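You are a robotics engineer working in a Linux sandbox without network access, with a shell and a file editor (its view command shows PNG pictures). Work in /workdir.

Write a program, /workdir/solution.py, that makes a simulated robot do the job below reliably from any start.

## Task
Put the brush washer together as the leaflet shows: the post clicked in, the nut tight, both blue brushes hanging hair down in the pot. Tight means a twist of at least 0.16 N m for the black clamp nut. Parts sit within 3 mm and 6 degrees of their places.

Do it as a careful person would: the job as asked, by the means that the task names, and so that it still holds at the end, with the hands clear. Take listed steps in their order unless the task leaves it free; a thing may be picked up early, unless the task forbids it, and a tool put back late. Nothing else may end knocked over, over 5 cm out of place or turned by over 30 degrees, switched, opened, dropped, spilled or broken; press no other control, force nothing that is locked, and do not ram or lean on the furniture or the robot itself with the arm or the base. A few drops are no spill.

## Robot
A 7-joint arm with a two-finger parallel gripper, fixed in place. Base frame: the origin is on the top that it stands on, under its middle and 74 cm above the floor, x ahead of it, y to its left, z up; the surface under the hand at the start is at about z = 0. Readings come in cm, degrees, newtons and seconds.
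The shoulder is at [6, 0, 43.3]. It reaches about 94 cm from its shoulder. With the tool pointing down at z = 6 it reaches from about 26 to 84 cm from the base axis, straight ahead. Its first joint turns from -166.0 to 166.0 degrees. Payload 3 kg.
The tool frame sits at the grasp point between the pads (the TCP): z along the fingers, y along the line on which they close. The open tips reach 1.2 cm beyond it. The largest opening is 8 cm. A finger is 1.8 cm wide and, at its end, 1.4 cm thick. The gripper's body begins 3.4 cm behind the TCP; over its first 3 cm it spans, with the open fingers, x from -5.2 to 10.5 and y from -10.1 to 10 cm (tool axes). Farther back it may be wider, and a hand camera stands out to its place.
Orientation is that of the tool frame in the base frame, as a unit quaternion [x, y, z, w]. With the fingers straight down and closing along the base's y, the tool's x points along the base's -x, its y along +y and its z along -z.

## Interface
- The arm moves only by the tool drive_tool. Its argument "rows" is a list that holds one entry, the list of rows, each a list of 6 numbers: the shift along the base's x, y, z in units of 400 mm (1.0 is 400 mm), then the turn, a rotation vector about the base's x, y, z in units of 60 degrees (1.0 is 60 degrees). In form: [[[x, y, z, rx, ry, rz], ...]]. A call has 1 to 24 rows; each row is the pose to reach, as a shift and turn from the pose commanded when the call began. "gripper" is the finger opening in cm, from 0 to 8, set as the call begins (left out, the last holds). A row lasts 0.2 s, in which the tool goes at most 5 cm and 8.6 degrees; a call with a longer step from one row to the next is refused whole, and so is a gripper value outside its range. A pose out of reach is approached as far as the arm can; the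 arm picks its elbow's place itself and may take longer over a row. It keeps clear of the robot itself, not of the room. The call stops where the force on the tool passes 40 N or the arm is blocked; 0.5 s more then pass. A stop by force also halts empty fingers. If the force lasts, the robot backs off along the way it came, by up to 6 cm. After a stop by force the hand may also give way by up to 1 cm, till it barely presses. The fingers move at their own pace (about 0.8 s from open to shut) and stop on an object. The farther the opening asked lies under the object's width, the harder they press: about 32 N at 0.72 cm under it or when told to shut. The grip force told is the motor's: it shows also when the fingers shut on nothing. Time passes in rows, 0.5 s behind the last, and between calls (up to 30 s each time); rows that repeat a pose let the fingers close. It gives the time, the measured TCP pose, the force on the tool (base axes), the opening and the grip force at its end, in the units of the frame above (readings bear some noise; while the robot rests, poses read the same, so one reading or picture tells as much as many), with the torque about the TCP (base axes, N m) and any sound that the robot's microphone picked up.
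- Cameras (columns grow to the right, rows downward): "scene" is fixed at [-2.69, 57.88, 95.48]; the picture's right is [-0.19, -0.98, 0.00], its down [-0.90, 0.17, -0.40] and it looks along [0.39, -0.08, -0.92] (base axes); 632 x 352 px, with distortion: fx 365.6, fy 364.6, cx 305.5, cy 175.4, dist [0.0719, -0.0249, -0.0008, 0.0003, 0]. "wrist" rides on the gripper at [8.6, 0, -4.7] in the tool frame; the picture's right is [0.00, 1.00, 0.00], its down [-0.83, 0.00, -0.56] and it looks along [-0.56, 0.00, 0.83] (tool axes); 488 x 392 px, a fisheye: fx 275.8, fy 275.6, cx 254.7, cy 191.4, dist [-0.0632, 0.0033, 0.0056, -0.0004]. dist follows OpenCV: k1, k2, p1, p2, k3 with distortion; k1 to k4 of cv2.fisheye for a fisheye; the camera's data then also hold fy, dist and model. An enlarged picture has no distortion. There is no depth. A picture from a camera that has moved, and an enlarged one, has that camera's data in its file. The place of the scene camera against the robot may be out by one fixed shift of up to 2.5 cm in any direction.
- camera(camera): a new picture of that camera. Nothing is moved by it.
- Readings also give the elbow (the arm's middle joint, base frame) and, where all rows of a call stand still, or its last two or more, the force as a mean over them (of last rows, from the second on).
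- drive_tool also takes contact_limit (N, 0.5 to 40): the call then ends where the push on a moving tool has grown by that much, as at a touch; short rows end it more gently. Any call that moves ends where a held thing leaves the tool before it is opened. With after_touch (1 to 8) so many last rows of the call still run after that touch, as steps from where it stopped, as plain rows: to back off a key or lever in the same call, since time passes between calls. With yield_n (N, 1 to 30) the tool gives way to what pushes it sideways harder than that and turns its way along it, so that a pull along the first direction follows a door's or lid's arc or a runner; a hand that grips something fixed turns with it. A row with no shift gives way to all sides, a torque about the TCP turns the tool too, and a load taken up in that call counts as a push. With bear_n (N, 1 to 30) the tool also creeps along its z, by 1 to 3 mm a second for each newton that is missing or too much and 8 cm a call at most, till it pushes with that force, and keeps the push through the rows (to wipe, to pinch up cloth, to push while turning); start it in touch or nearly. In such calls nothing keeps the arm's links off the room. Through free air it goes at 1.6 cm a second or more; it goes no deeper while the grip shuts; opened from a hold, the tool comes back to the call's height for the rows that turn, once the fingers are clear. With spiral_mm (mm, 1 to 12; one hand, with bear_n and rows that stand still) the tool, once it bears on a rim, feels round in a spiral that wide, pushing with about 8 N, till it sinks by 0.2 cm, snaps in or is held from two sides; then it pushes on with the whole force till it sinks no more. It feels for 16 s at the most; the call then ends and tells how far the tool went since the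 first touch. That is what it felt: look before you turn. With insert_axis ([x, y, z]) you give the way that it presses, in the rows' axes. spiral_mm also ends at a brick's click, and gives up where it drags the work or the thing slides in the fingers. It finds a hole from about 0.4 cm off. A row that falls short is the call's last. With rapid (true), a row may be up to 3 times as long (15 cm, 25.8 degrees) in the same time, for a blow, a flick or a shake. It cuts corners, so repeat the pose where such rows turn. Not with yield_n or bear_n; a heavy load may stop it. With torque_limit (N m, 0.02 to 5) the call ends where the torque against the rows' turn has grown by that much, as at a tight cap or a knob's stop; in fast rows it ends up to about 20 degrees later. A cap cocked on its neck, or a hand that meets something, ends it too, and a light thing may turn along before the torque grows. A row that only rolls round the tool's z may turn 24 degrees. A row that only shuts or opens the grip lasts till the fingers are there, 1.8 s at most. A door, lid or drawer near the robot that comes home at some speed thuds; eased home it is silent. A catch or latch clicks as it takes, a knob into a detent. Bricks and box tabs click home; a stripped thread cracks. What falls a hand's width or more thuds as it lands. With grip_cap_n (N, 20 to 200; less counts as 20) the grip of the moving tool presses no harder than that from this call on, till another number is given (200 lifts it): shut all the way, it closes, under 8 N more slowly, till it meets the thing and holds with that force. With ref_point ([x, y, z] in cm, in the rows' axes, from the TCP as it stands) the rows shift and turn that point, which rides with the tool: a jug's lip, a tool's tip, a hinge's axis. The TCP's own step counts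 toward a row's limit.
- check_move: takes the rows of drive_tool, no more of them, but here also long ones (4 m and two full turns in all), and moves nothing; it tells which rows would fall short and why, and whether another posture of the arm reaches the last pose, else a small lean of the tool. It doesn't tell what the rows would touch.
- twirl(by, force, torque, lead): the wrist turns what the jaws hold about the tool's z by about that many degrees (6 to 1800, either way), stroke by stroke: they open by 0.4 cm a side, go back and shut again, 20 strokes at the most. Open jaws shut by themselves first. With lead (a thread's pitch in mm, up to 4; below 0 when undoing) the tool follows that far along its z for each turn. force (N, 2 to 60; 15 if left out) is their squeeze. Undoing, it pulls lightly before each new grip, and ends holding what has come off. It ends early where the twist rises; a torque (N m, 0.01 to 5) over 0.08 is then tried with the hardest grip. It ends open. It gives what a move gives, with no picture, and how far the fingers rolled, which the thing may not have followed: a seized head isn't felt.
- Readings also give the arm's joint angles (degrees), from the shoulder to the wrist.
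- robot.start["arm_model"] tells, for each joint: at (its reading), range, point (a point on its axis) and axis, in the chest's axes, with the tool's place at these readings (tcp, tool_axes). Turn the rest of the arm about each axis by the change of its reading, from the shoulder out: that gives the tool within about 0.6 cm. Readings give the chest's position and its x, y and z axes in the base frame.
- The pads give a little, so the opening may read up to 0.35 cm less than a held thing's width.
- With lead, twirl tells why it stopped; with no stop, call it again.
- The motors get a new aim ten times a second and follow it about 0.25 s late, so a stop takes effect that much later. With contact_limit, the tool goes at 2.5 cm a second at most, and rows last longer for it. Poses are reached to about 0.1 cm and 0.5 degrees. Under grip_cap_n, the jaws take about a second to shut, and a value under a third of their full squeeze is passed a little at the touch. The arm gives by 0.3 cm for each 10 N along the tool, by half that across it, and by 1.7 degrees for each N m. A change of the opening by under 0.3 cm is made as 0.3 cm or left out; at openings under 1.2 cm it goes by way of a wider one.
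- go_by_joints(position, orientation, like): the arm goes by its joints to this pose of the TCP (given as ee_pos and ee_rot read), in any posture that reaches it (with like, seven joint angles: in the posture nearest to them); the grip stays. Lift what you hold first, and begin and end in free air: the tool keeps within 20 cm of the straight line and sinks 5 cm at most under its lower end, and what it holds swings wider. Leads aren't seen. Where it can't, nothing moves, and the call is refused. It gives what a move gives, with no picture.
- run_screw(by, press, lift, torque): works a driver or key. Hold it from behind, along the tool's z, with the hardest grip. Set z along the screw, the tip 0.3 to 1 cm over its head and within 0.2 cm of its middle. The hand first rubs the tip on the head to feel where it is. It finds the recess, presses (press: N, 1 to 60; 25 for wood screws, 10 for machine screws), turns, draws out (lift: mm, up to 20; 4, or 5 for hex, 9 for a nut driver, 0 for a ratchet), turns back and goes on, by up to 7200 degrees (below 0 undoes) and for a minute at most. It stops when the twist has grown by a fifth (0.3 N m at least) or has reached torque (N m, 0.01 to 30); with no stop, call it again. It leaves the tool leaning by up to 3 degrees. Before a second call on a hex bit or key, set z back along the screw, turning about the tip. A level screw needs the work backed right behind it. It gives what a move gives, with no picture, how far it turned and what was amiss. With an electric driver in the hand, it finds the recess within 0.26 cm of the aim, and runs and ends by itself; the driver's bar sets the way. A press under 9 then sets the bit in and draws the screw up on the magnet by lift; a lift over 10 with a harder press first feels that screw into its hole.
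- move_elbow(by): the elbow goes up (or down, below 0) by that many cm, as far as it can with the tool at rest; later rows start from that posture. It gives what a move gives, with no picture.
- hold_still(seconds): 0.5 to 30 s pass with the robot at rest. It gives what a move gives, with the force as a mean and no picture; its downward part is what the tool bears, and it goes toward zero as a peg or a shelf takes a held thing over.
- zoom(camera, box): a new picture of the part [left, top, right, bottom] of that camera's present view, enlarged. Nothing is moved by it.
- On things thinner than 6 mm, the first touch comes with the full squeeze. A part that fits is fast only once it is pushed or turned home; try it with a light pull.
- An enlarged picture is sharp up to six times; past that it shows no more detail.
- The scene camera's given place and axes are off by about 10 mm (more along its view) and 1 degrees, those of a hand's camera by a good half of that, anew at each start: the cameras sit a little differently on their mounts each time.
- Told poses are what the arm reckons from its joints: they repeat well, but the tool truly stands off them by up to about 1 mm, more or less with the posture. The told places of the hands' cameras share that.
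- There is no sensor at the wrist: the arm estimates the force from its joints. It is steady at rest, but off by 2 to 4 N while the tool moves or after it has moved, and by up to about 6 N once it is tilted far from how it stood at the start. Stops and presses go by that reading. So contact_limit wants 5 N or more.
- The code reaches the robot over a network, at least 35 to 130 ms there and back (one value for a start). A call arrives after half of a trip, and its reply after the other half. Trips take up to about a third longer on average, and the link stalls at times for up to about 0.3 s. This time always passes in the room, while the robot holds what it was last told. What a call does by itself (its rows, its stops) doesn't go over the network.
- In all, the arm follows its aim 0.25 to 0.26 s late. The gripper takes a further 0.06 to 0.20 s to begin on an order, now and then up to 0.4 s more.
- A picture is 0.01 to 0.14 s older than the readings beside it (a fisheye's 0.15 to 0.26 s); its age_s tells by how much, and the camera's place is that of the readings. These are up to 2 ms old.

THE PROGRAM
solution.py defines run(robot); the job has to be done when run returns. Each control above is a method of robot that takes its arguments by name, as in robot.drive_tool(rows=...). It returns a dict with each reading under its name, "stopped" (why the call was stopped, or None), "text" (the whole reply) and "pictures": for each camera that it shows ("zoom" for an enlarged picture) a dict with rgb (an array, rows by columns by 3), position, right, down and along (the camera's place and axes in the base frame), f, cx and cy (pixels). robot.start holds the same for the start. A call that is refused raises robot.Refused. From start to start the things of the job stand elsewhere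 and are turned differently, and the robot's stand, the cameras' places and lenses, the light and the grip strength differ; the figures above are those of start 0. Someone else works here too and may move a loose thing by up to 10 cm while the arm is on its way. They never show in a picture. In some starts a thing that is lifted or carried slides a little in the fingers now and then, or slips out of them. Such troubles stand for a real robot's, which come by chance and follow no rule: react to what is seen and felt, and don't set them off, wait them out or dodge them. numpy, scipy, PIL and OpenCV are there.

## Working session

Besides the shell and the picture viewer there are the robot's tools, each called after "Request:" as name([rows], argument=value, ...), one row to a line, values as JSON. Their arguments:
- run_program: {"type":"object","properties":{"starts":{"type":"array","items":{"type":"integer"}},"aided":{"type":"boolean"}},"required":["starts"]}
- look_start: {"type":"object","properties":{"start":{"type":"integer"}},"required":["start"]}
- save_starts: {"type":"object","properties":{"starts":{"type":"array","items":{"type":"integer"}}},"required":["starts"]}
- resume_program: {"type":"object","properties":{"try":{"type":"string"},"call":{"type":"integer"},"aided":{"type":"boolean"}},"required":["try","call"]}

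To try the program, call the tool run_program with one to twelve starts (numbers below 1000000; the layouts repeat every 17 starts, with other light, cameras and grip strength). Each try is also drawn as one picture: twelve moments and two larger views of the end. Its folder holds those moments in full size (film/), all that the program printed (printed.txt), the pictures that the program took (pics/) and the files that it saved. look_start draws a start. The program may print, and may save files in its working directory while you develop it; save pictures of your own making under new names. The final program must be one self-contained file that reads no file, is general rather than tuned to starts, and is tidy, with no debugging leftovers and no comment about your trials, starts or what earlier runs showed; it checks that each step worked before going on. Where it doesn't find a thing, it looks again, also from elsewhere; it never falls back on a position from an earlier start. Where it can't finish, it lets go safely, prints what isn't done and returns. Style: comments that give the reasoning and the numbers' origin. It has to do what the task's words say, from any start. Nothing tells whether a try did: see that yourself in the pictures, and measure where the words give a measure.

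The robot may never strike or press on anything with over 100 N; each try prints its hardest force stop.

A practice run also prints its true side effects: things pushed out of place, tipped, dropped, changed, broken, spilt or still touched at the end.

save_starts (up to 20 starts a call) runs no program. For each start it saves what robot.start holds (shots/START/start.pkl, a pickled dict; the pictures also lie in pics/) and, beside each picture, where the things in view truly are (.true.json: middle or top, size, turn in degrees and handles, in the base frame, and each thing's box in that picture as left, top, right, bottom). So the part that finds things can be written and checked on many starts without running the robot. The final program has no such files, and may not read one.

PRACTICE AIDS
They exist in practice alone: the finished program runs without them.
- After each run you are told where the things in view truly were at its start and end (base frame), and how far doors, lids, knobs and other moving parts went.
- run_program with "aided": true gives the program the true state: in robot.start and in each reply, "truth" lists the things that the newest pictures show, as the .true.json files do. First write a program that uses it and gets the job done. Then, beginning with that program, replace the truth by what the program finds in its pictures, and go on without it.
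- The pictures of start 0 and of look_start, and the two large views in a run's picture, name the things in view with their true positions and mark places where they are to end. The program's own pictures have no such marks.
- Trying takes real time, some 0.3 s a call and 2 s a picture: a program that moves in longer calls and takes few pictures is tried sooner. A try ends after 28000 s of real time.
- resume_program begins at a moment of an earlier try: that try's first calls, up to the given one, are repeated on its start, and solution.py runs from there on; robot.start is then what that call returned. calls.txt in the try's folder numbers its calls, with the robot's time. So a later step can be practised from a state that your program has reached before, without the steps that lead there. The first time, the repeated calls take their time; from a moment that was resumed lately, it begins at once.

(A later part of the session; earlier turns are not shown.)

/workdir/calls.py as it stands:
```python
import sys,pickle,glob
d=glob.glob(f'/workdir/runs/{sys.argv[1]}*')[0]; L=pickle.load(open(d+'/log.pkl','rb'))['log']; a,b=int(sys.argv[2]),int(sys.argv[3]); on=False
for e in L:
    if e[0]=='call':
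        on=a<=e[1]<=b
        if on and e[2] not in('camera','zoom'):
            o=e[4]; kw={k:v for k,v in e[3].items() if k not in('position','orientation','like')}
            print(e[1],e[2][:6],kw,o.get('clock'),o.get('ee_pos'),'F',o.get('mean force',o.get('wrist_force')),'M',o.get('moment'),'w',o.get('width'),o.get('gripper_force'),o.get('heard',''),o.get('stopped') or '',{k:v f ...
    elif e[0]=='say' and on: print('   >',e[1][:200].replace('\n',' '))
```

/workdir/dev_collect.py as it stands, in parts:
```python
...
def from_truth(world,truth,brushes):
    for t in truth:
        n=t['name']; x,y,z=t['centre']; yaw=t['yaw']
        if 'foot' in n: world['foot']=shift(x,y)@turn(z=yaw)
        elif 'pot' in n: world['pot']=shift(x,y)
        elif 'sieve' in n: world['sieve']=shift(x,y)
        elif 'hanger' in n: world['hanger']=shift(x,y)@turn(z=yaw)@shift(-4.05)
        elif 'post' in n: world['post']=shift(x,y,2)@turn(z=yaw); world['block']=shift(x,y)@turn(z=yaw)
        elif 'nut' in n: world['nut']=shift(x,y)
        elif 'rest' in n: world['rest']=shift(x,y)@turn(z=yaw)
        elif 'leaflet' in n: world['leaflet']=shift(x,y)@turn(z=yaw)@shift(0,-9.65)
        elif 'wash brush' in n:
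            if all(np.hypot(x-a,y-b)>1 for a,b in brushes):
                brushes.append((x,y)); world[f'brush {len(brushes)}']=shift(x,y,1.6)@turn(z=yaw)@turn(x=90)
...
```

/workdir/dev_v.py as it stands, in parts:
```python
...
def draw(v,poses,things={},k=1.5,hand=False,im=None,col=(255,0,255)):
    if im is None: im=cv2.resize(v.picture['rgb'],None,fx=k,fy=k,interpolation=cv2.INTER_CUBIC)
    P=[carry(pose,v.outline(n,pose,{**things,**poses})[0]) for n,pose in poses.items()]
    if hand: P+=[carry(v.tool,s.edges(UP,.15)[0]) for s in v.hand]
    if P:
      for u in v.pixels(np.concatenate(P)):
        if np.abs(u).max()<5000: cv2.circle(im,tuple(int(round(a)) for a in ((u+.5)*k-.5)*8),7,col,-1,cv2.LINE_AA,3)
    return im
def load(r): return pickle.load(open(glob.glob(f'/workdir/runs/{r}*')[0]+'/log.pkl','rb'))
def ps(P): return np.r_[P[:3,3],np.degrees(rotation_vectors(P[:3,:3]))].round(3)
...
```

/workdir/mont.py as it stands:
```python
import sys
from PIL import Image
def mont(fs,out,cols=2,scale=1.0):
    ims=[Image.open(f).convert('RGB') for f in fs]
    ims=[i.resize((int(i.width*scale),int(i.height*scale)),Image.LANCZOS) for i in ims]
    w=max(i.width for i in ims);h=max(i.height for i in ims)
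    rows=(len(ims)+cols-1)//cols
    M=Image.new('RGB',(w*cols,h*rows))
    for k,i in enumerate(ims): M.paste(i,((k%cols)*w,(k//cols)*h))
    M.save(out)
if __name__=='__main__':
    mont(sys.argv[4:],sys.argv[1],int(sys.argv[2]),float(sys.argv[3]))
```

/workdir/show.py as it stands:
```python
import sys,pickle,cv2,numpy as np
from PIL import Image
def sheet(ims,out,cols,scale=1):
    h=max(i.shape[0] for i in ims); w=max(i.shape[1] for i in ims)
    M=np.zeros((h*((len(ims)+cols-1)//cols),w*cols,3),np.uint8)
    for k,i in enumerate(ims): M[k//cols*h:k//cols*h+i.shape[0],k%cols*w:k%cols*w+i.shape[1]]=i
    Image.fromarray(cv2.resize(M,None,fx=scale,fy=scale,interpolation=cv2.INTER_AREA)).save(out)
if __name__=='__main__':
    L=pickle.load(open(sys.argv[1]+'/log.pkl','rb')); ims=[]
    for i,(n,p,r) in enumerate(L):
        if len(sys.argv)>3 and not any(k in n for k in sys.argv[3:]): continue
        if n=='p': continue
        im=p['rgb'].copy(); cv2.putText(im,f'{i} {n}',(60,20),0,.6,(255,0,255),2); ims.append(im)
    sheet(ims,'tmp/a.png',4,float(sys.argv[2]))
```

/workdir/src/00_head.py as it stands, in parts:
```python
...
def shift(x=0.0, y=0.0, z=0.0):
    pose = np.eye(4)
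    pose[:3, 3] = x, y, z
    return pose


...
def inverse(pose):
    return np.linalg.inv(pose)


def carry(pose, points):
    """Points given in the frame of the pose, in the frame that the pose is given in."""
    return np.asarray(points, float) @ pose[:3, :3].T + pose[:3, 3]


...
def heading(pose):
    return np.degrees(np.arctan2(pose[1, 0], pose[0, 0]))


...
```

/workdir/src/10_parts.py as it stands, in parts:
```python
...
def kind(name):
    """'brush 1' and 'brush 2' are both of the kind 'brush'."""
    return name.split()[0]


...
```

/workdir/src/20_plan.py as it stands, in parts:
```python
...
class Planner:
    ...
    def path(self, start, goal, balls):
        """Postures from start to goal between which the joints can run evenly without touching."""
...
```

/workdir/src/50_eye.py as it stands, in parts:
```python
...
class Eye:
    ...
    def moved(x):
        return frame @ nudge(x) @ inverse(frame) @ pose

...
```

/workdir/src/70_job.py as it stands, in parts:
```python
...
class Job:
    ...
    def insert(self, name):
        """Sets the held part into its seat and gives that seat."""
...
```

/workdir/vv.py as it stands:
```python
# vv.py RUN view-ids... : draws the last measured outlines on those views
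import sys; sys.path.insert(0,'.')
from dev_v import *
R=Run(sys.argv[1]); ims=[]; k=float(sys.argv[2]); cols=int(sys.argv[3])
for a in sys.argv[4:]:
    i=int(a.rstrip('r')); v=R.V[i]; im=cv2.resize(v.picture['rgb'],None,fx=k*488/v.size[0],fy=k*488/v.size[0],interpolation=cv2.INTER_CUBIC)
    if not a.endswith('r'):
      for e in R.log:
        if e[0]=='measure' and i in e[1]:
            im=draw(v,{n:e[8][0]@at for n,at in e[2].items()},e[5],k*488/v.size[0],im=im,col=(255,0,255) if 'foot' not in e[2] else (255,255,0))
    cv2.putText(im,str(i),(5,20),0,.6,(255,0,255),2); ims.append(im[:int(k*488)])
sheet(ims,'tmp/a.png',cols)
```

```bash
cd /workdir; cat > ev.py <<'E'
# ev.py RUN [keys]: says with the true error of the held part (tool frame) and of the foot
import sys; sys.path.insert(0,'.')
from dev_v import *
NAME={'pot':'rinsing pot','sieve':'sieve','post':'post','hanger':'hanger','nut':'nut','brush':'wash brush','foot':'washer foot','block':'block'}
MID={'pot':(0,0,3),'sieve':(0,0,3.5),'post':(0,0,5.3),'hanger':(4.05,0,.5),'nut':(0,0,.65),'brush':(0,0,-.05),'foot':(0,0,.9),'block':(0,0,1)}
def things(t): return (t['things'] if isinstance(t,dict) else t) or []
def true_of(t,name,est):
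    c=[x for x in things(t) if NAME[kind(name)] in x['name']]
    return min(c,key=lambda x:np.linalg.norm(np.array(x['centre'])-est)) if c else None
def tool(o):
    P=shift(*o['ee_pos']); P[:3,:3]=Rotation.from_quat(o['ee_rot']).as_matrix(); return P
def f(a): return '('+' '.join('%.2f'%x for x in a)+')'
def walk(d):
    T=dict(d['truth']); S={n:(w,h) for n,w,h in d['state']}; P=None; n=0; v=-1
    for e in d['log']:
        if e[0]=='view': v=e[1]
        if e[0]=='call':
            n=e[1]
            if 'ee_pos' in e[4]: P=tool(e[4])
        yield e,n,v,P,T.get(n),S.get(n+1,S.get(n,({},{})))
if __name__=='__main__':
  for r in sorted(glob.glob('/workdir/runs/'+sys.argv[1])):
    d=pickle.load(open(r+'/log.pkl','rb')); print('#',r.split('/')[-1],'table %.2f'%d['table']); keys=sys.argv[2:]; lo,hi=0,1e9
    if keys and keys[0][0].isdigit(): lo,hi=map(int,keys.pop(0).split('-'))
    for e,n,v,P,t,(w,h) in walk(d):
        if e[0]=='say' and lo<=n<=hi and (not keys or any(e[1].startswith(k) for k in keys)):
            o=''
            for name,hold in h.items():
                est=carry(P@hold,MID[kind(name)]); x=true_of(t,name,est)
                if x: o+=' H'+f(P[:3,:3].T@(est-x['centre']))+' t%d'%x['tilt']
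            if 'foot' in w and e[1][:4] in('foot','lowe'):
                x=true_of(t,'foot',0)
                if x: o+=' F'+f(np.r_[(w['foot'][:3,3]-x['centre'])[:2],(heading(w['foot'])-x['yaw']+90)%180-90])
            print(n,f'v{v}',re.sub(r'(?<=\d),','',e[1][:150]) if (re:=__import__('re')) else '',o)
E
python ev.py 015_start7 | head -60
```

```text
# 015_start7 table -0.04
35 v8 == pot 35 
35 v8 plan pot [np.float64(1.7)] [[3.57 -2.06 5.0 0.01 -0.02 0.0]] 
41 v10 sight pot 0.44 0.51 [0.11 0.17 0.1 0.03 -0.04 0.23] 
46 v12 near pot 0.5 0.54 [0.01 -0.03 0.06 -0.18 0.03 -0.05] 
48 v12 width pot 0.44 [-0.29 -0.21  1.53]  H(0.03 0.25 -0.20) t0
51 v14 hold pot 0.31 0.44 [-0.08 -0.0 0.03 0.05 0.28 0.01]   H(0.03 0.26 -0.21) t0
55 v16 hold pot 0.29 0.41 [-0.0 0.0 0.01 -0.08 -0.18 0.0] [-0.08 -0.0 0.03 0.05 0.28 0.01]  H(-0.01 0.23 -0.19) t1
60 v18 hold pot 0.28 0.35 [0.07 -0.02 -0.0 -0.09 -0.19 -0.01] [-0.08 -0.0 0.03 0.05 0.28 0.01]  H(-0.06 0.26 -0.63) t1
61 v19 foot 0.85 [-0.11 0.04 0.0 0.0 0.0 -0.02]  H(-0.06 0.26 -0.63) t1 F(0.07 0.18 -0.13)
66 v21 hold pot 0.27 0.35 [0.04 -0.02 0.01 -0.01 -0.38 -0.0] [-0.08 -0.0 0.03 0.05 0.28 0.01]  H(-0.02 0.24 -0.68) t1
68 v21 lower True 0.73 [0.06 0.05 -0.73 -0.04 0.1 0.31] [ 1.   0.  -1.9]  H(-0.01 0.27 -0.59) t1 F(0.07 0.18 -0.13)
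69 v21 spiral stopped in row 3: it sank and bears again, or is held from two sides; the commanded pose is now the measured one [0.14 0.08 -0.7 -0.29 -0.2  H(-0.00 0.23 -0.58) t1
70 v21 lower True 0.68 [0.0 -0.02 -0.68 -0.15 -0.29 -0.11] [-2.3 -1.4  0.9]  H(-0.06 0.30 -0.67) t1 F(0.07 0.18 -0.13)
73 v23 hold pot 0.32 0.32 [0.09 -0.02 -0.02 0.19 0.12 -0.01] [-0.08 -0.0 0.03 0.05 0.28 0.01]  H(-0.02 0.24 -0.57) t1
73 v23 miss pot [-0.07 0.09 0.71 0.42 0.05 -1.87]  H(-0.02 0.24 -0.57) t1
74 v23 setback the pot stopped 0.7 cm above its seat 74  H(-0.07 0.28 -0.64) t1
101 v30 == pot 101  H(-0.00 0.17 -1.11) t15
106 v32 hold pot 0.12 0.3 [0.02 -0.0 0.06 -0.09 0.44 -0.0] [-0.08 -0.0 0.03 0.05 0.28 0.01]  H(0.10 0.30 -1.55) t1
107 v33 foot 0.69 [-0.1 0.11 0.0 0.0 -0.0 2.11]  H(0.10 0.30 -1.55) t1 F(0.12 0.08 -0.02)
112 v35 hold pot 0.21 0.3 [0.03 -0.0 0.05 0.0 -0.41 -0.0] [-0.08 -0.0 0.03 0.05 0.28 0.01]  H(-0.01 0.28 -1.46) t1
114 v35 lower True 1.5 [-0.02 0.03 -1.5 -0.24 0.21 -0.17] [-2.2 -0.6  2.2]  H(0.01 0.26 -1.38) t1 F(0.12 0.08 -0.02)
115 v35 spiral None [0.46 0.37 -1.52 0.37 -0.32 2.94]  H(0.08 0.33 -1.36) t1
116 v35 lower True 1.45 [-0.1 -0.04 -1.45 -0.33 -0.36 0.0] [ 0.1 -1.6  1.5]  H(-0.03 0.32 -1.41) t0 F(0.12 0.08 -0.02)
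119 v37 hold pot 0.19 0.3 [0.02 0.0 0.03 -0.0 -0.83 -0.0] [-0.08 -0.0 0.03 0.05 0.28 0.01]  H(-0.03 0.32 -1.41) t0
119 v37 miss pot [-0.34 0.08 1.44 0.57 -0.38 -2.94]  H(-0.03 0.32 -1.41) t0
120 v37 setback the pot stopped 1.4 cm above its seat 120  H(-0.01 0.30 -1.41) t0
147 v44 == pot 147  H(0.01 0.22 -1.41) t16
152 v46 hold pot 0.13 0.3 [-0.05 -0.0 0.11 0.05 -0.79 0.0] [-0.08 -0.0 0.03 0.05 0.28 0.01]  H(0.02 0.32 -1.37) t1
153 v47 foot 0.73 [-0.14 0.07 0.0 0.0 0.0 1.08]  H(0.02 0.32 -1.37) t1 F(0.11 0.06 0.08)
158 v49 hold pot 0.2 0.3 [0.02 -0.01 0.05 -0.02 -0.29 -0.0] [-0.08 -0.0 0.03 0.05 0.28 0.01]  H(0.05 0.24 -1.28) t1
160 v49 lower True 1.43 [-0.03 0.11 -1.43 0.34 0.02 -0.18] [-2.3  0.   0.6]  H(-0.00 0.28 -1.37) t1 F(0.11 0.06 0.08)
161 v49 spiral None [0.37 -0.08 -1.39 0.15 -0.56 0.28]  H(0.12 0.17 -1.14) t2
162 v49 lower True 1.38 [-0.07 0.04 -1.38 -0.25 0.33 0.0] [0.3 3.1 0.3]  H(0.09 0.23 -1.25) t2 F(0.11 0.06 0.08)
165 v51 hold pot 0.26 0.3 [0.04 -0.01 0.08 0.16 0.72 -0.01] [-0.08 -0.0 0.03 0.05 0.28 0.01]  H(0.08 0.23 -1.25) t2
165 v51 miss pot [-0.12 -0.25 1.39 0.32 0.06 -0.28]  H(0.08 0.23 -1.25) t2
166 v51 setback the pot stopped 1.4 cm above its seat 166  H(0.11 0.25 -1.28) t1
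193 v58 == pot 193  H(0.04 0.24 -1.63) t14
195 v58 setback the arm was stopped on its way (the held thing left the tool; the commanded pose is now the measured one) 195  H(-24.52 -14.96 -30.25) t72
222 v65 == pot 222  H(-15.29 -24.26 -50.12) t172
226 v66 setback the pot slipped out of the fingers 226 
253 v73 == pot 253 
253 v73 plan pot [np.float64(2.8)] [[2.06 3.57 5.0 0.04 -0.01 0.0]] 
259 v75 sight pot 0.23 0.14 [-0.09 0.08 0.03 0.0 0.0 -0.07] 
261 v75 setback the hand met something on its way to the pot 261 
288 v82 Traceback (most recent call last):
  File "solution.py", line 1409 in run
    try: job.assemble()
         ~~~~~~~~~~~~^^
  File "solution.py", line  
```

View /workdir/runs/015_start7/film.png

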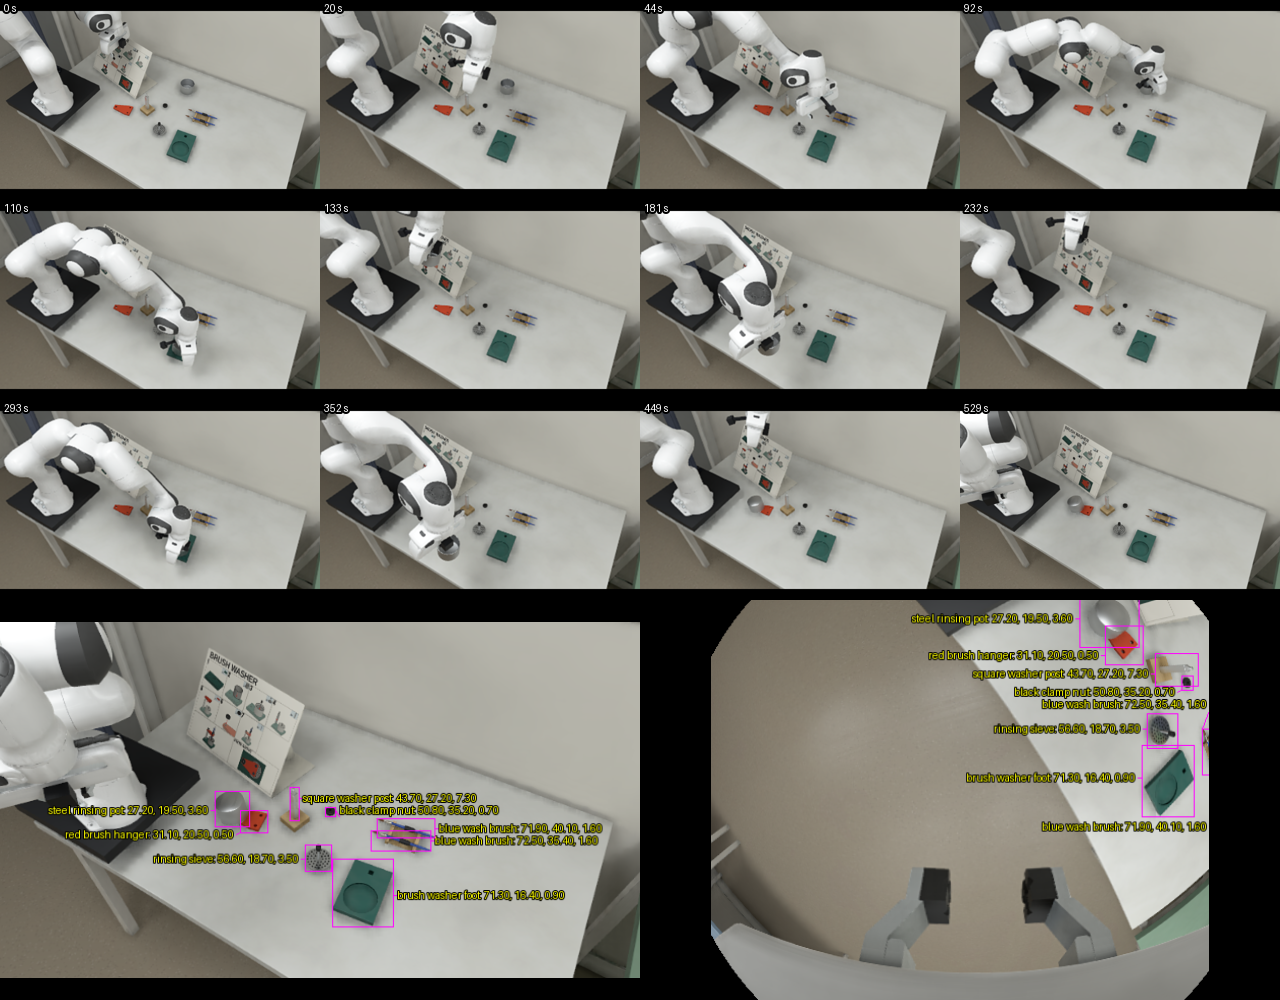

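```bash
cd /workdir; python vv.py 015_start7 0.9 3 10 12 13 14 14r 21r 23r 35 35r
```

```text
(no output)
```

View /workdir/tmp/a.png

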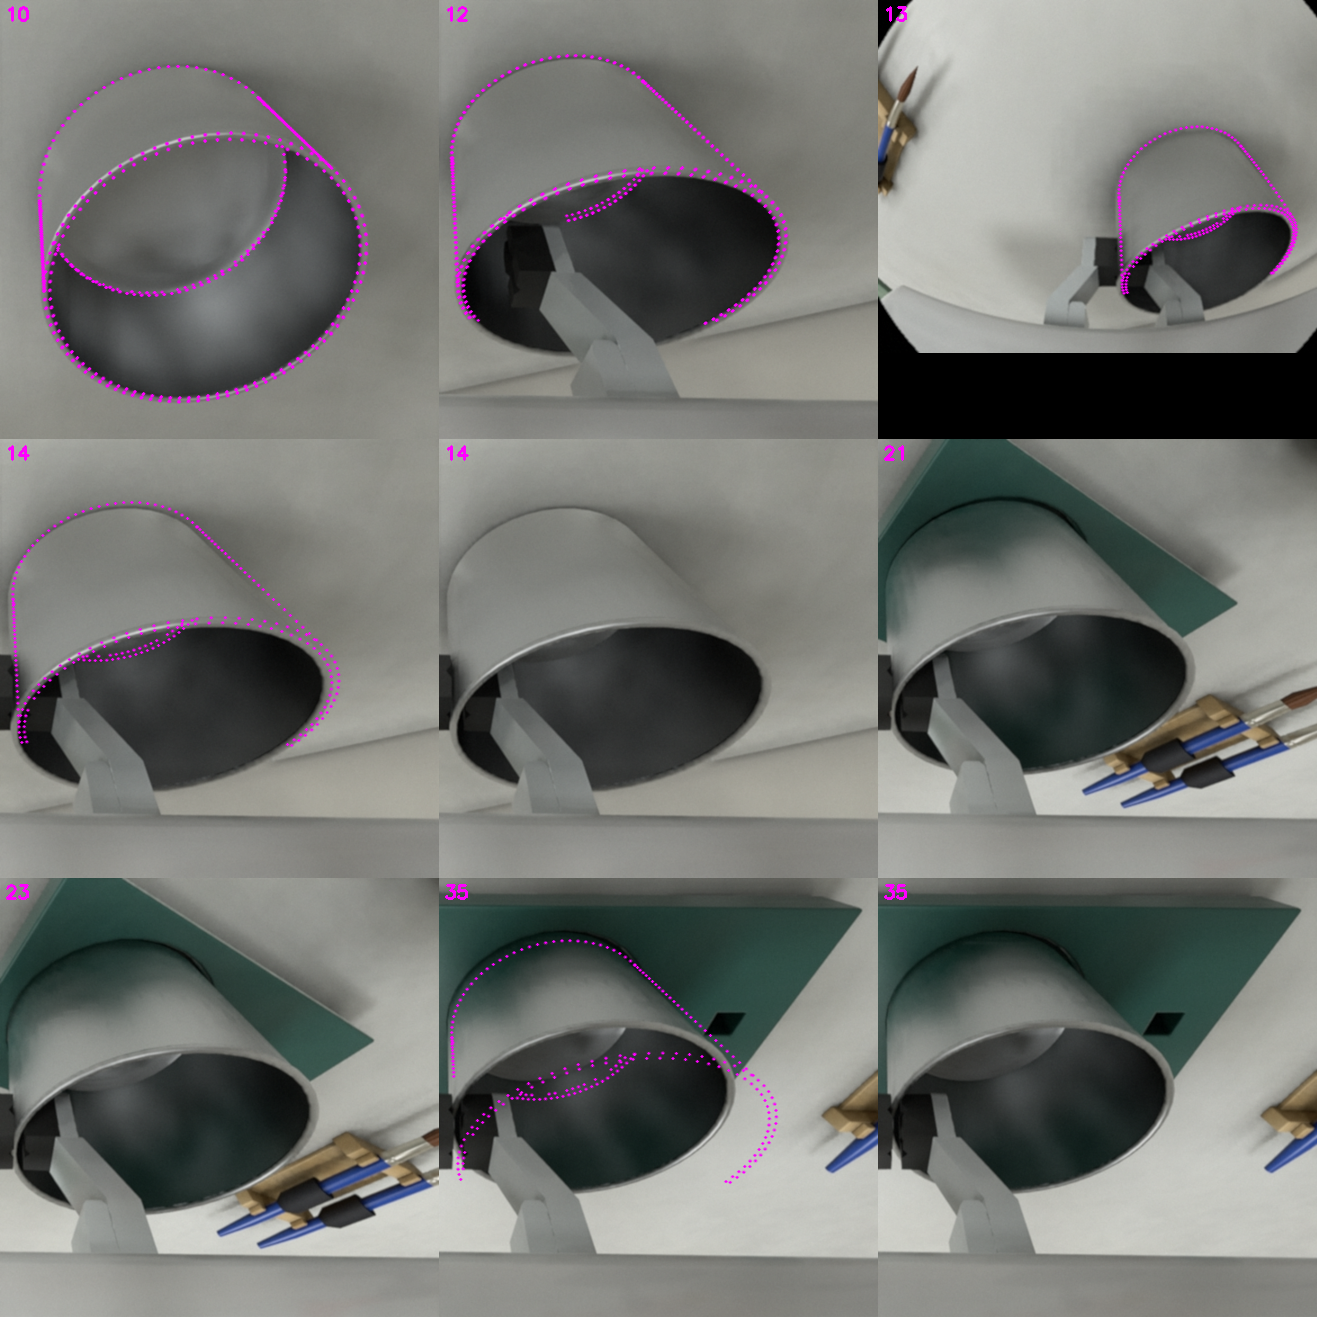

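```bash
cd /workdir; python ev.py '015_start[12346]' width lower setback spiral press twirl | sed -e 's/\[[^]]*\]//g' -e 's/stopped in row.*one//' | cut -c1-130 | grep -v "foot is not"
```

```text
# 015_start1 table -0.04
43 v11 width pot 0.46   H(0.05 -0.26 -0.14) t0
63 v20 lower True 0.13    H(0.11 -0.27 -0.10) t0 F(0.08 0.09 -0.30)
84 v29 width sieve 1.37   H(-0.02 -0.05 -0.02) t0
105 v38 lower True 0.08    H(-0.03 -0.10 -0.04) t0 F(-0.02 0.08 0.03)
126 v47 width post 1.6   H(-0.08 -0.04 0.07) t0
146 v56 lower True 0.14    H(-0.13 -0.02 0.11) t0 F(0.03 0.05 -0.05)
155 v58 press         snap  1.1999999999999997  H(-0.21 -0.04 0.08) t0
174 v65 width hanger 6.35   H(-0.04 -0.07 -0.05) t0
195 v74 lower False 0.01    H(0.05 0.07 -0.01) t1 F(-0.04 -0.02 -0.32)
217 v83 width nut 2.7   H(0.06 0.02 -0.07) t0
237 v92 lower True 0.79    H(0.06 -0.01 -0.10) t0 F(0.04 -0.03 -0.39)
241 v94 twirl 1110.0 None      
242 v94 twirl 2010.0 None       
243 v94 twirl 2194.0 the twist at the wrist rose to the torque asked for        
262 v101 width brush 1 1.25   H(-0.16 -0.05 0.01) t90
285 v110 lower False -0.17    H(-0.26 0.05 -0.15) t0 F(0.20 0.01 -0.48)
308 v119 width brush 2 1.25   H(-0.12 0.02 -0.05) t90
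331 v128 lower False -0.15    H(-0.24 0.04 -0.16) t1 F(0.25 -0.08 0.47)
# 015_start2 table -0.05
44 v10 setback the hand met something on its way to the pot 44 
71 v18 width pot 0.44   H(0.02 -0.19 -0.12) t0
91 v27 lower True 0.53    H(0.03 -0.12 -0.09) t0 F(0.04 0.01 -0.31)
92 v27 spiral None   H(-0.02 -0.15 -0.11) t1
93 v27 lower True 0.09    H(-0.04 -0.15 -0.10) t0 F(-0.06 0.01 0.69)
114 v36 width sieve 1.38   H(-0.24 0.08 0.25) t0
137 v45 lower True -0.04    H(-0.20 0.02 0.23) t0 F(0.00 0.00 -0.04)
157 v53 width post 1.6   H(0.06 0.02 -0.09) t0
176 v62 lower True 0.22    H(0.12 0.01 -0.03) t0 F(0.02 -0.04 -0.25)
182 v64 press      snap  0.7499999999999999  H(0.00 0.02 -0.06) t0
203 v71 width hanger 6.36   H(0.03 -0.06 -0.07) t0
223 v80 lower False -0.09    H(-0.04 -0.08 0.02) t2 F(-0.02 -0.02 -0.05)
245 v89 width nut 2.58   H(0.09 0.04 -0.08) t0
265 v98 lower True 0.77    H(0.10 -0.01 -0.10) t0 F(-0.01 0.10 0.23)
271 v100 twirl 1210.0 None        
272 v100 twirl 2130.0 None         
273 v100 twirl 2151.0 the twist at the wrist rose to the torque asked for          
291 v106 width brush 1 1.28   H(-0.02 0.04 0.01) t90
# 015_start3 table -0.03
48 v12 width pot 0.36   H(-0.04 -0.19 -0.09) t0
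68 v21 lower True 0.12    H(-0.03 -0.17 -0.11) t0 F(0.08 0.05 -0.26)
89 v30 width sieve 1.31   H(0.01 -0.05 -0.03) t0
110 v39 lower True 0.06    H(-0.09 -0.04 -0.03) t0 F(0.04 0.03 -0.11)
131 v48 width post 1.58   H(-0.02 -0.08 -0.03) t0
150 v57 lower True 0.18    H(-0.09 -0.01 0.05) t0 F(0.05 0.01 0.07)
158 v59 press        snap  1.0499999999999998  H(-0.03 -0.01 -0.03) t0
178 v66 width hanger 6.35   H(-0.01 -0.02 -0.04) t0
199 v75 lower False -0.15    H(0.16 0.02 0.16) t4 F(-0.03 0.04 -0.10)
220 v84 width nut 2.63   H(-0.04 0.04 0.02) t0
240 v93 lower True 1.17    H(0.10 0.01 -0.09) t2 F(-0.08 -0.03 -0.13)
241 v93 spiral  [0.19 -0.04 -0.69 0.28 -0.  H(0.23 0.01 -0.01) t0
242 v93 lower True 0.69    H(0.23 0.01 -0.02) t0 F(-0.08 -0.03 -0.13)
248 v95 twirl 1160.0 None          
249 v95 twirl 2060.0 None           
250 v95 twirl 2191.0 the twist at the wrist rose to the torque asked for            
269 v102 width brush 1 1.24   H(-0.20 -0.01 0.02) t90
# 015_start4 table 0.02
43 v11 width pot 0.42   H(0.00 0.13 -0.05) t0
63 v20 lower True 0.02    H(-0.04 0.16 -0.06) t0 F(0.06 -0.03 0.03)
84 v29 width sieve 1.33   H(-0.10 -0.05 -0.05) t0
105 v38 lower True 0.06    H(-0.08 -0.07 -0.07) t0 F(0.04 -0.07 0.03)
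126 v47 width post 1.57   H(-0.05 -0.02 -0.10) t0
146 v56 lower True 0.2    H(-0.04 -0.00 -0.02) t0 F(0.14 -0.03 0.01)
153 v58 press       snap  0.8999999999999999  H(-0.12 -0.02 -0.10) t0
173 v65 width hanger 6.33   H(0.01 -0.00 -0.12) t0
194 v74 lower False -0.13    H(-0.01 0.07 0.00) t2 F(0.05 -0.05 0.03)
215 v83 width nut 2.69   H(0.05 -0.04 -0.13) t0
236 v92 lower True 0.77    H(0.03 0.01 -0.13) t0 F(0.05 0.07 -0.02)
240 v94 twirl 1060.0 None      
241 v94 twirl 2060.0 None       
242 v94 twirl 2195.0 the twist at the wrist rose to the torque asked for        
260 v101 width brush 1 1.26   H(-0.09 0.00 -0.10) t90
283 v110 lower False -0.03    H(-0.09 -0.04 -0.16) t0 F(0.11 -0.01 0.26)
307 v119 width brush 2 1.26   H(-0.05 -0.01 -0.12) t90
331 v128 lower True -0.04    H(-0.09 -0.01 -0.12) t0 F(0.14 -0.07 0.14)
# 015_start6 table -0.00
49 v12 width pot 0.38   H(0.10 -0.16 -0.14) t0
69 v21 lower True 0.13    H(0.09 -0.09 -0.14) t0 F(-0.20 0.01 -0.14)
90 v30 width sieve 1.37   H(-0.21 0.05 -0.05) t0
111 v39 lower True 0.06    H(-0.16 0.10 -0.05) t0 F(-0.19 -0.06 -0.13)
132 v48 width post 1.58   H(0.04 0.05 -0.18) t0
152 v57 lower True 0.3    H(-0.02 0.11 -0.13) t0 F(-0.12 0.05 -0.14)
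159 v59 press       snap  0.8999999999999999  H(-0.06 0.03 -0.23) t0
175 v64 setback the hand met something on its way to the hanger 175 
211 v74 width hanger 6.35   H(0.04 0.00 -0.19) t0
```

```bash
cd /workdir; python ev.py 015_start2 30-46 | cut -c1-170; python calls.py 015_start2 42 45 | cut -c1-200; python ev.py 015_start2 295-330| cut -c1-170; python ev.py 015_start6 160-250| cut -c1-170;  python calls.py 015_start6 173 176 | cut -c1-200; python ev.py 015_start3 275-290| cut -c1-170
```

```text
# 015_start2 table -0.05
36 v8 == pot 36 
36 v8 plan pot [np.float64(1.3)] [[-2.06 -3.57 5.0 0.04 -0.01 0.0]] 
42 v10 sight pot 0.44 0.73 [-0.09 -0.01 0.1 0.07 -0.05 -0.06] 
44 v10 setback the hand met something on its way to the pot 44 
   > sight pot 0.44 0.73 [-0.09, -0.01, 0.1, 0.07, -0.05, -0.06]
43 drive_ {'contact_limit': 7.0} 87.5 [36.73, 41.74, 10.03] F [3.0, 1.1, 1.2] M [-0.07, 0.34, 0.13] w 3.02 0.0   {"joints allow a turn about the tool's z of": [260.0, -160.0]}
44 drive_ {'contact_limit': 7.0} 90.0 [36.73, 41.78, 7.22] F [1.5, 1.2, 2.0] M [-0.09, 0.25, 0.08] w 3.04 1.1  stopped in row 10: the force on the tool changed by as much as was asked; the commanded p
   > setback the hand met something on its way to the pot 44
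45 drive_ {'contact_limit': 14.0} 92.9 [36.71, 41.73, 13.16] F [0.1, -0.3, -2.6] M [0.01, 0.07, -0.03] w 3.02 0.1   {"joints allow a turn about the tool's z of": [260.0, -150.0]}
# 015_start2 table -0.05
296 v108 hold brush 1 0.72 1.28 [-0.02 -0.02 0.03 -0.0 0.22 0.06] [-0.0 0.0 0.02 0.04 0.3 -0.17]  H(-0.02 0.01 -0.04) t90
301 v109 hold brush 1 0.68 1.28 [0.01 -0.01 -0.02 -0.0 0.65 0.05] [-0.0 0.0 0.02 0.04 0.3 -0.17]  H(-0.05 -0.00 -0.07) t0
301 v109 foot 0.0 [0.0 0.0 0.0 -0.0 -0.0 0.0]  H(-0.05 -0.00 -0.07) t0 F(-0.00 0.08 0.22)
301 v109 setback the foot is not where it was 301  H(-0.05 -0.00 -0.07) t0
313 v112 == brush 1 313  H(-0.09 0.03 -0.01) t90
317 v113 hold brush 1 0.76 1.28 [0.01 -0.02 -0.02 -0.03 0.83 0.15] [-0.0 0.0 0.02 0.04 0.3 -0.17]  H(-0.11 -0.02 -0.01) t0
317 v113 foot 0.0 [0.0 0.0 0.0 0.0 0.0 0.0]  H(-0.11 -0.02 -0.01) t0 F(-0.00 -0.11 -1.02)
317 v113 setback the foot is not where it was 317  H(-0.11 -0.02 -0.01) t0
329 v116 == brush 1 329  H(-0.07 0.00 -0.09) t90
# 015_start6 table -0.00
165 v61 foot 0.87 [-0.02 0.0 0.0 0.0 0.0 -0.02]  F(-0.04 0.03 -0.15)
166 v62 confirm post 0.89 [0.01 0.02 0.22 0.26 -0.19 -0.37] 
166 v62 == hanger 166 
166 v62 plan hanger [np.float64(2.6)] [[7.95 -0.0 1.35 0.04 -0.0 0.0]] 
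173 v64 sight hanger 0.6 0.93 [0.05 0.05 0.11 -0.02 0.04 -0.08] 
175 v64 setback the hand met something on its way to the hanger 175 
197 v70 == hanger 197 
197 v70 plan hanger [np.float64(2.6)] [[7.95 0.0 1.35 0.0 0.0 -0.0]] 
204 v72 sight hanger 0.6 0.85 [0.04 -0.02 0.13 -0.0 -0.24 -0.13] 
209 v74 near hanger 0.87 0.88 [-0.01 -0.02 0.05 -0.08 -0.05 0.07] 
211 v74 width hanger 6.35 [ 0.93 -1.81 -2.56]  H(0.04 0.00 -0.19) t0
214 v76 hold hanger 0.86 6.35 [0.0 -0.02 -0.02 0.23 0.08 0.22]   H(0.05 0.00 -0.19) t0
218 v78 hold hanger 0.85 6.35 [0.01 0.0 -0.01 -0.27 -0.39 -0.04] [0.0 -0.02 -0.02 0.23 0.08 0.22]  H(0.05 -0.12 -0.17) t0
224 v80 hold hanger 0.81 6.35 [0.01 0.01 0.01 -0.06 -0.11 -0.04] [0.0 -0.02 -0.02 0.23 0.08 0.22]  H(0.08 0.06 -0.12) t1
224 v80 foot 0.44 [-0.06 0.02 0.0 -0.0 0.0 -0.15]  H(0.08 0.06 -0.12) t1 F(0.12 -0.03 -0.26)
224 v80 setback the foot is not where it was 224  H(0.08 0.06 -0.12) t1
245 v86 == hanger 245  H(0.17 0.04 -1.08) t4
250 v88 hold hanger 0.41 6.34 [-0.03 0.03 0.06 -0.12 -3.52 0.06] [0.0 -0.02 -0.02 0.23 0.08 0.22]  H(0.09 0.09 -0.77) t11
250 v88 foot 0.35 [-0.04 0.02 -0.0 -0.0 -0.0 -0.21]  H(0.09 0.09 -0.77) t11 F(-0.03 0.06 1.20)
250 v88 setback the foot is not where it was 250  H(0.09 0.09 -0.77) t11
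   > sight hanger 0.6 0.93 [0.05, 0.05, 0.11, -0.02, 0.04, -0.08]
174 drive_ {'contact_limit': 7.0} 210.6 [5.92, 34.07, 6.44] F [0.1, -2.0, 0.3] M [0.07, 0.11, 0.03] w 7.99 0.1   {"joints allow a turn about the tool's z of": [280.0, -190.0]}
175 drive_ {'contact_limit': 7.0} 213.7 [5.91, 34.07, 2.21] F [1.0, -3.1, 1.2] M [0.11, 0.07, -0.03] w 7.99 0.0  stopped in row 12: the force on the tool changed by as much as was asked; the commanded
   > setback the hand met something on its way to the hanger 175
176 drive_ {'contact_limit': 14.0} 216.7 [5.92, 34.03, 8.24] F [1.4, -0.1, -1.1] M [-0.16, 0.2, -0.02] w 7.99 0.1   {"joints allow a turn about the tool's z of": [270.0, -180.0]}
# 015_start3 table -0.03
276 v106 hold brush 1 0.85 1.24 [-0.23 0.0 0.15 0.0 -1.45 0.01] [0.06 0.05 -0.07 -0.01 0.07 -0.01]  H(-0.41 -0.00 0.16) t90
282 v108 hold brush 1 0.86 1.24 [-0.12 -0.01 0.07 0.0 -0.36 0.05] [0.06 0.05 -0.07 -0.01 0.07 -0.01]  H(-0.41 -0.06 0.04) t1
282 v108 foot 0.47 [-0.0 0.04 0.0 -0.0 0.0 -0.01]  H(-0.41 -0.06 0.04) t1 F(0.04 -0.01 0.05)
282 v108 setback the foot is not where it was 282  H(-0.41 -0.06 0.04) t1
```

```bash
cd /workdir; python vv.py 015_start2 0.9 3 9 10 109 && cp tmp/a.png tmp/b1.png; python vv.py 015_start6 0.9 3 63 79 87 && cp tmp/a.png tmp/b2.png;  python vv.py 015_start3 0.9 3 105 106 107 && cp tmp/a.png tmp/b3.png; python mont.py tmp/a.png 1 1 tmp/b1.png tmp/b2.png tmp/b3.png
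```

```text
(no output)
```

View /workdir/tmp/a.png

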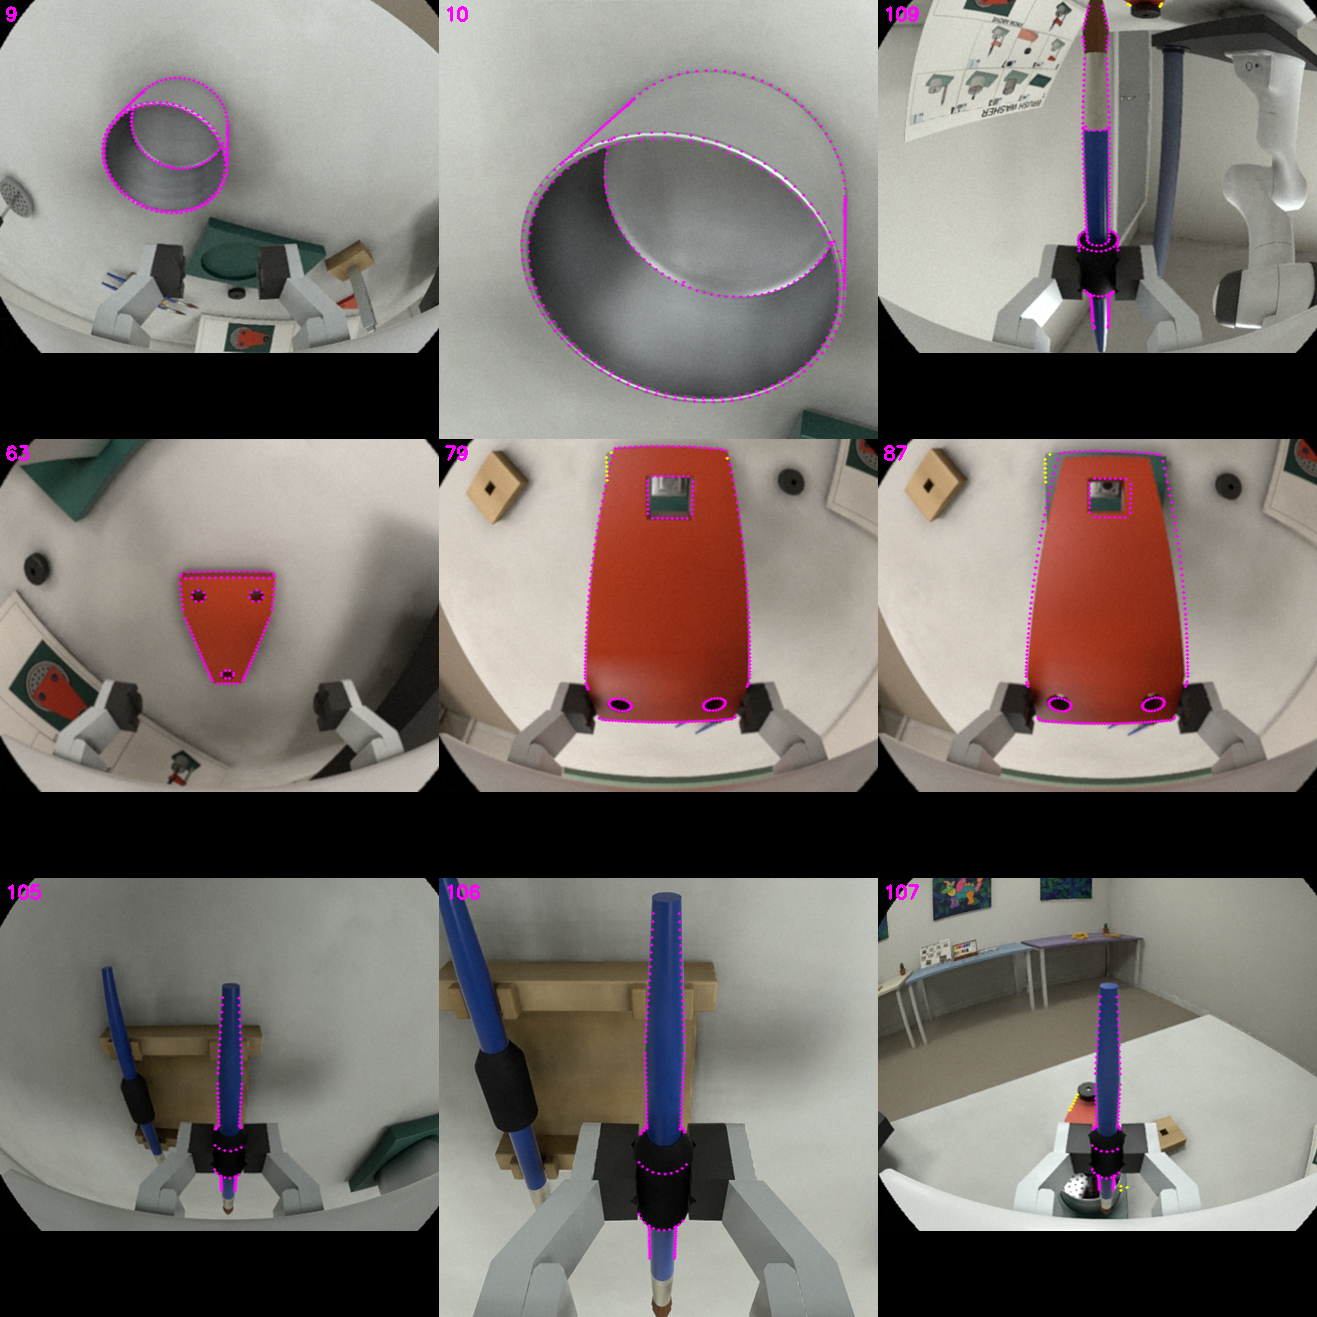

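```bash
cd /workdir; cat > moved.py <<'E'
# moved.py RUN: true moves of things that are not in the hand, and true slides of things that are
import sys; sys.path.insert(0,'.')
from ev import *
for r in sorted(glob.glob('/workdir/runs/'+sys.argv[1])):
    d=pickle.load(open(r+'/log.pkl','rb')); print('#',r.split('/')[-1]); last={}; lasth={}; S={n:(w,h) for n,w,h in d['state']}
    for e,n,v,P,t,_ in walk(d):
        if e[0]!='call' or not t: continue
        w,h=S.get(n,({},{})); held=[true_of(t,k,carry(P@x,MID[kind(k)])) for k,x in h.items()]
        for x in things(t):
            c=np.array(x['centre']); key=x['name']
            if 'brush' in key and 'wash b' in key:
                o=[k for k in last if k[0]==key and np.linalg.norm(last[k][0]-c)<.3]
                if not o and x not in held and n>12 and c[2]<5: print(' ',n,e[2],'brush now',c,x['yaw'],x['tilt'])
                if not o: last[(key,n)]=(c,)
                continue
            if x not in held and key in last and np.linalg.norm(c-last[key][0])>.35 and e[2]!='twirl': print(' ',n,e[2],key,last[key],'->',c,x['yaw'],x['tilt'],'tcp',P[:3,3])
            last[key]=(c,x['yaw'],n)
        for (k,hold),x in zip(h.items(),held):
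            if not x: continue
            rel=carry(inverse(P),x['centre'])
            if k in lasth and lasth[k][1]>n-8 and np.linalg.norm(rel-lasth[k][0])>.22: print(' ',n,e[2],'slide',k,f(rel-lasth[k][0]),'tilt',x['tilt'],'down',f(-P[2,:3]),e[4].get('width'),e[4].get('heard',''),(e[4].get('stopped') or '')[:30],'z %.0f'%P[2,3])
            lasth[k]=(rel,n)
E
python moved.py '015_*'
```

```text
# 015_start1
# 015_start2
  43 drive_tool steel rinsing pot (array([38.8, 45.2,  3. ]), 27.0, 42) -> [35.8 40.4  3. ] 27.0 0 tcp [36.73 41.74 10.03]
# 015_start3
  199 drive_tool slide hanger (-0.12 0.02 -0.21) tilt 4 down (0.34 -0.00 0.94) 6.35   z 13
  203 drive_tool slide hanger (0.22 0.02 0.26) tilt 5 down (0.34 -0.00 0.94) 7.99   z 13
# 015_start4
# 015_start6
  175 drive_tool red brush hanger (array([ 2.1, 33.9,  0.5]), 3.0, 174) -> [ 3.  42.7  0.5] -5.0 0 tcp [ 5.91 34.07  2.21]
  226 go_by_joints slide hanger (0.03 -0.00 0.27) tilt 5 down (-0.12 0.04 0.99) 6.35   z 38
  231 go_by_joints slide hanger (-0.13 -0.01 0.35) tilt 8 down (-0.26 0.00 0.97) 6.34   z 50
  240 go_by_joints slide hanger (-0.12 -0.10 0.37) tilt 4 down (-0.26 0.00 0.97) 6.34   z 50
  256 go_by_joints slide hanger (-0.11 -0.10 0.33) tilt 1 down (-0.26 0.00 0.97) 6.34   z 50
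  263 go_by_joints slide hanger (-0.14 -0.08 0.39) tilt 4 down (-0.26 0.00 0.97) 6.34   z 50
  269 go_by_joints slide hanger (-0.04 -0.04 0.25) tilt 8 down (-0.25 0.00 0.97) 6.34   z 50
  321 go_by_joints slide hanger (-0.13 0.06 0.36) tilt 9 down (-0.26 0.00 0.97) 6.34   z 50
  325 go_by_joints slide hanger (0.20 -0.03 -0.28) tilt 16 down (-0.07 0.01 1.00) 6.34   z 18
  347 go_by_joints slide hanger (-0.15 -0.00 0.31) tilt 11 down (-0.26 0.00 0.97) 6.32   z 50
# 015_start7
  56 go_by_joints slide pot (0.01 -0.01 0.49) tilt 5 down (0.08 0.05 1.00) 0.41   z 16
  90 go_by_joints slide pot (-0.08 0.04 0.50) tilt 15 down (-0.26 -0.00 0.97) 0.3   z 50
  102 go_by_joints slide pot (-0.09 -0.06 0.42) tilt 7 down (-0.13 0.03 0.99) 0.3   z 35
  161 drive_tool slide pot (-0.13 0.11 -0.23) tilt 2 down (0.01 0.00 1.00) 0.3   z 7
  189 go_by_joints slide pot (-0.04 0.06 0.29) tilt 14 down (-0.26 -0.01 0.97) 0.3   z 50
  194 go_by_joints slide pot (-0.37 -0.16 3.44) tilt 7 down (-0.13 0.03 0.99) 0.0   z 35
  195 go_by_joints slide pot (24.92 15.36 25.17) tilt 72 down (-0.13 0.03 0.99) 0.0 thud the held thing left the tool;  z 36
  196 drive_tool slide pot (10.43 6.07 9.97) tilt 172 down (-0.13 0.03 0.99) 0.0   z 42
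  197 go_by_joints slide pot (-23.96 -10.33 4.11) tilt 172 down (-0.19 0.03 0.98) 0.0   z 47
  198 go_by_joints slide pot (-17.96 -15.54 -0.04) tilt 172 down (-0.26 0.00 0.97) 0.0   z 50
  201 go_by_joints slide pot (3.38 14.57 0.91) tilt 172 down (-0.26 -0.00 0.97) 0.0   z 50
  202 go_by_joints slide pot (9.83 10.86 2.62) tilt 172 down (-0.26 0.00 0.97) 0.0   z 50
  205 go_by_joints slide pot (-9.93 -10.82 -2.64) tilt 172 down (-0.26 0.00 0.97) 0.0   z 50
  206 hold_still slide pot (-0.18 -0.19 0.05) tilt 172 down (-0.26 -0.00 0.97) 0.0   z 50
  208 go_by_joints slide pot (-2.57 -6.77 -0.77) tilt 172 down (-0.26 0.00 0.97) 0.0   z 50
  211 go_by_joints slide pot (7.05 12.91 1.93) tilt 172 down (-0.26 -0.00 0.97) 0.0   z 50
  214 go_by_joints slide pot (-7.44 -14.40 -1.94) tilt 172 down (-0.26 -0.00 0.97) 0.0   z 50
  215 go_by_joints slide pot (1.64 -15.82 0.49) tilt 172 down (-0.26 0.00 0.97) 0.0   z 50
  218 go_by_joints slide pot (-1.51 16.45 -0.39) tilt 172 down (-0.26 0.00 0.97) 0.0   z 50
  219 go_by_joints slide pot (7.93 14.41 2.08) tilt 172 down (-0.26 -0.00 0.97) 0.0   z 50
  220 go_by_joints slide pot (14.00 7.84 3.69) tilt 172 down (-0.26 0.00 0.97) 0.0   z 50
  223 go_by_joints slide pot (20.14 -2.87 -15.95) tilt 172 down (-0.13 0.03 0.99) 0.0   z 36
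  224 go_by_joints slide pot (7.80 -9.70 -29.92) tilt 172 down (0.00 -0.00 1.00) 0.0   z 10
```

```bash
cd /workdir; cat > tmp/t11.py <<'E'
import sys; sys.path.insert(0,'.')
from ev import *
ims=[]
for r,i,n in (('015_start3',103,'brush 1'),('015_start3',104,'brush 1'),('015_start2',106,'brush 1'),('015_start2',108,'brush 1'),('015_start4',81,'nut'),('015_start4',85,'nut')):
    R=Run(r); v=R.V[i]; e=[e for e in R.log if e[0]=='measure' and i in e[1]][0]
    pose=e[8][0]@e[2][n] if len(e[2])==1 and e[6] is None else v.tool@e[2][n]
    ims.append(draw(v,{n:pose},{},488/v.size[0]*1.05)[:512])
sheet(ims,'tmp/a.png',3)
E
python tmp/t11.py
```

```text
(no output)
```

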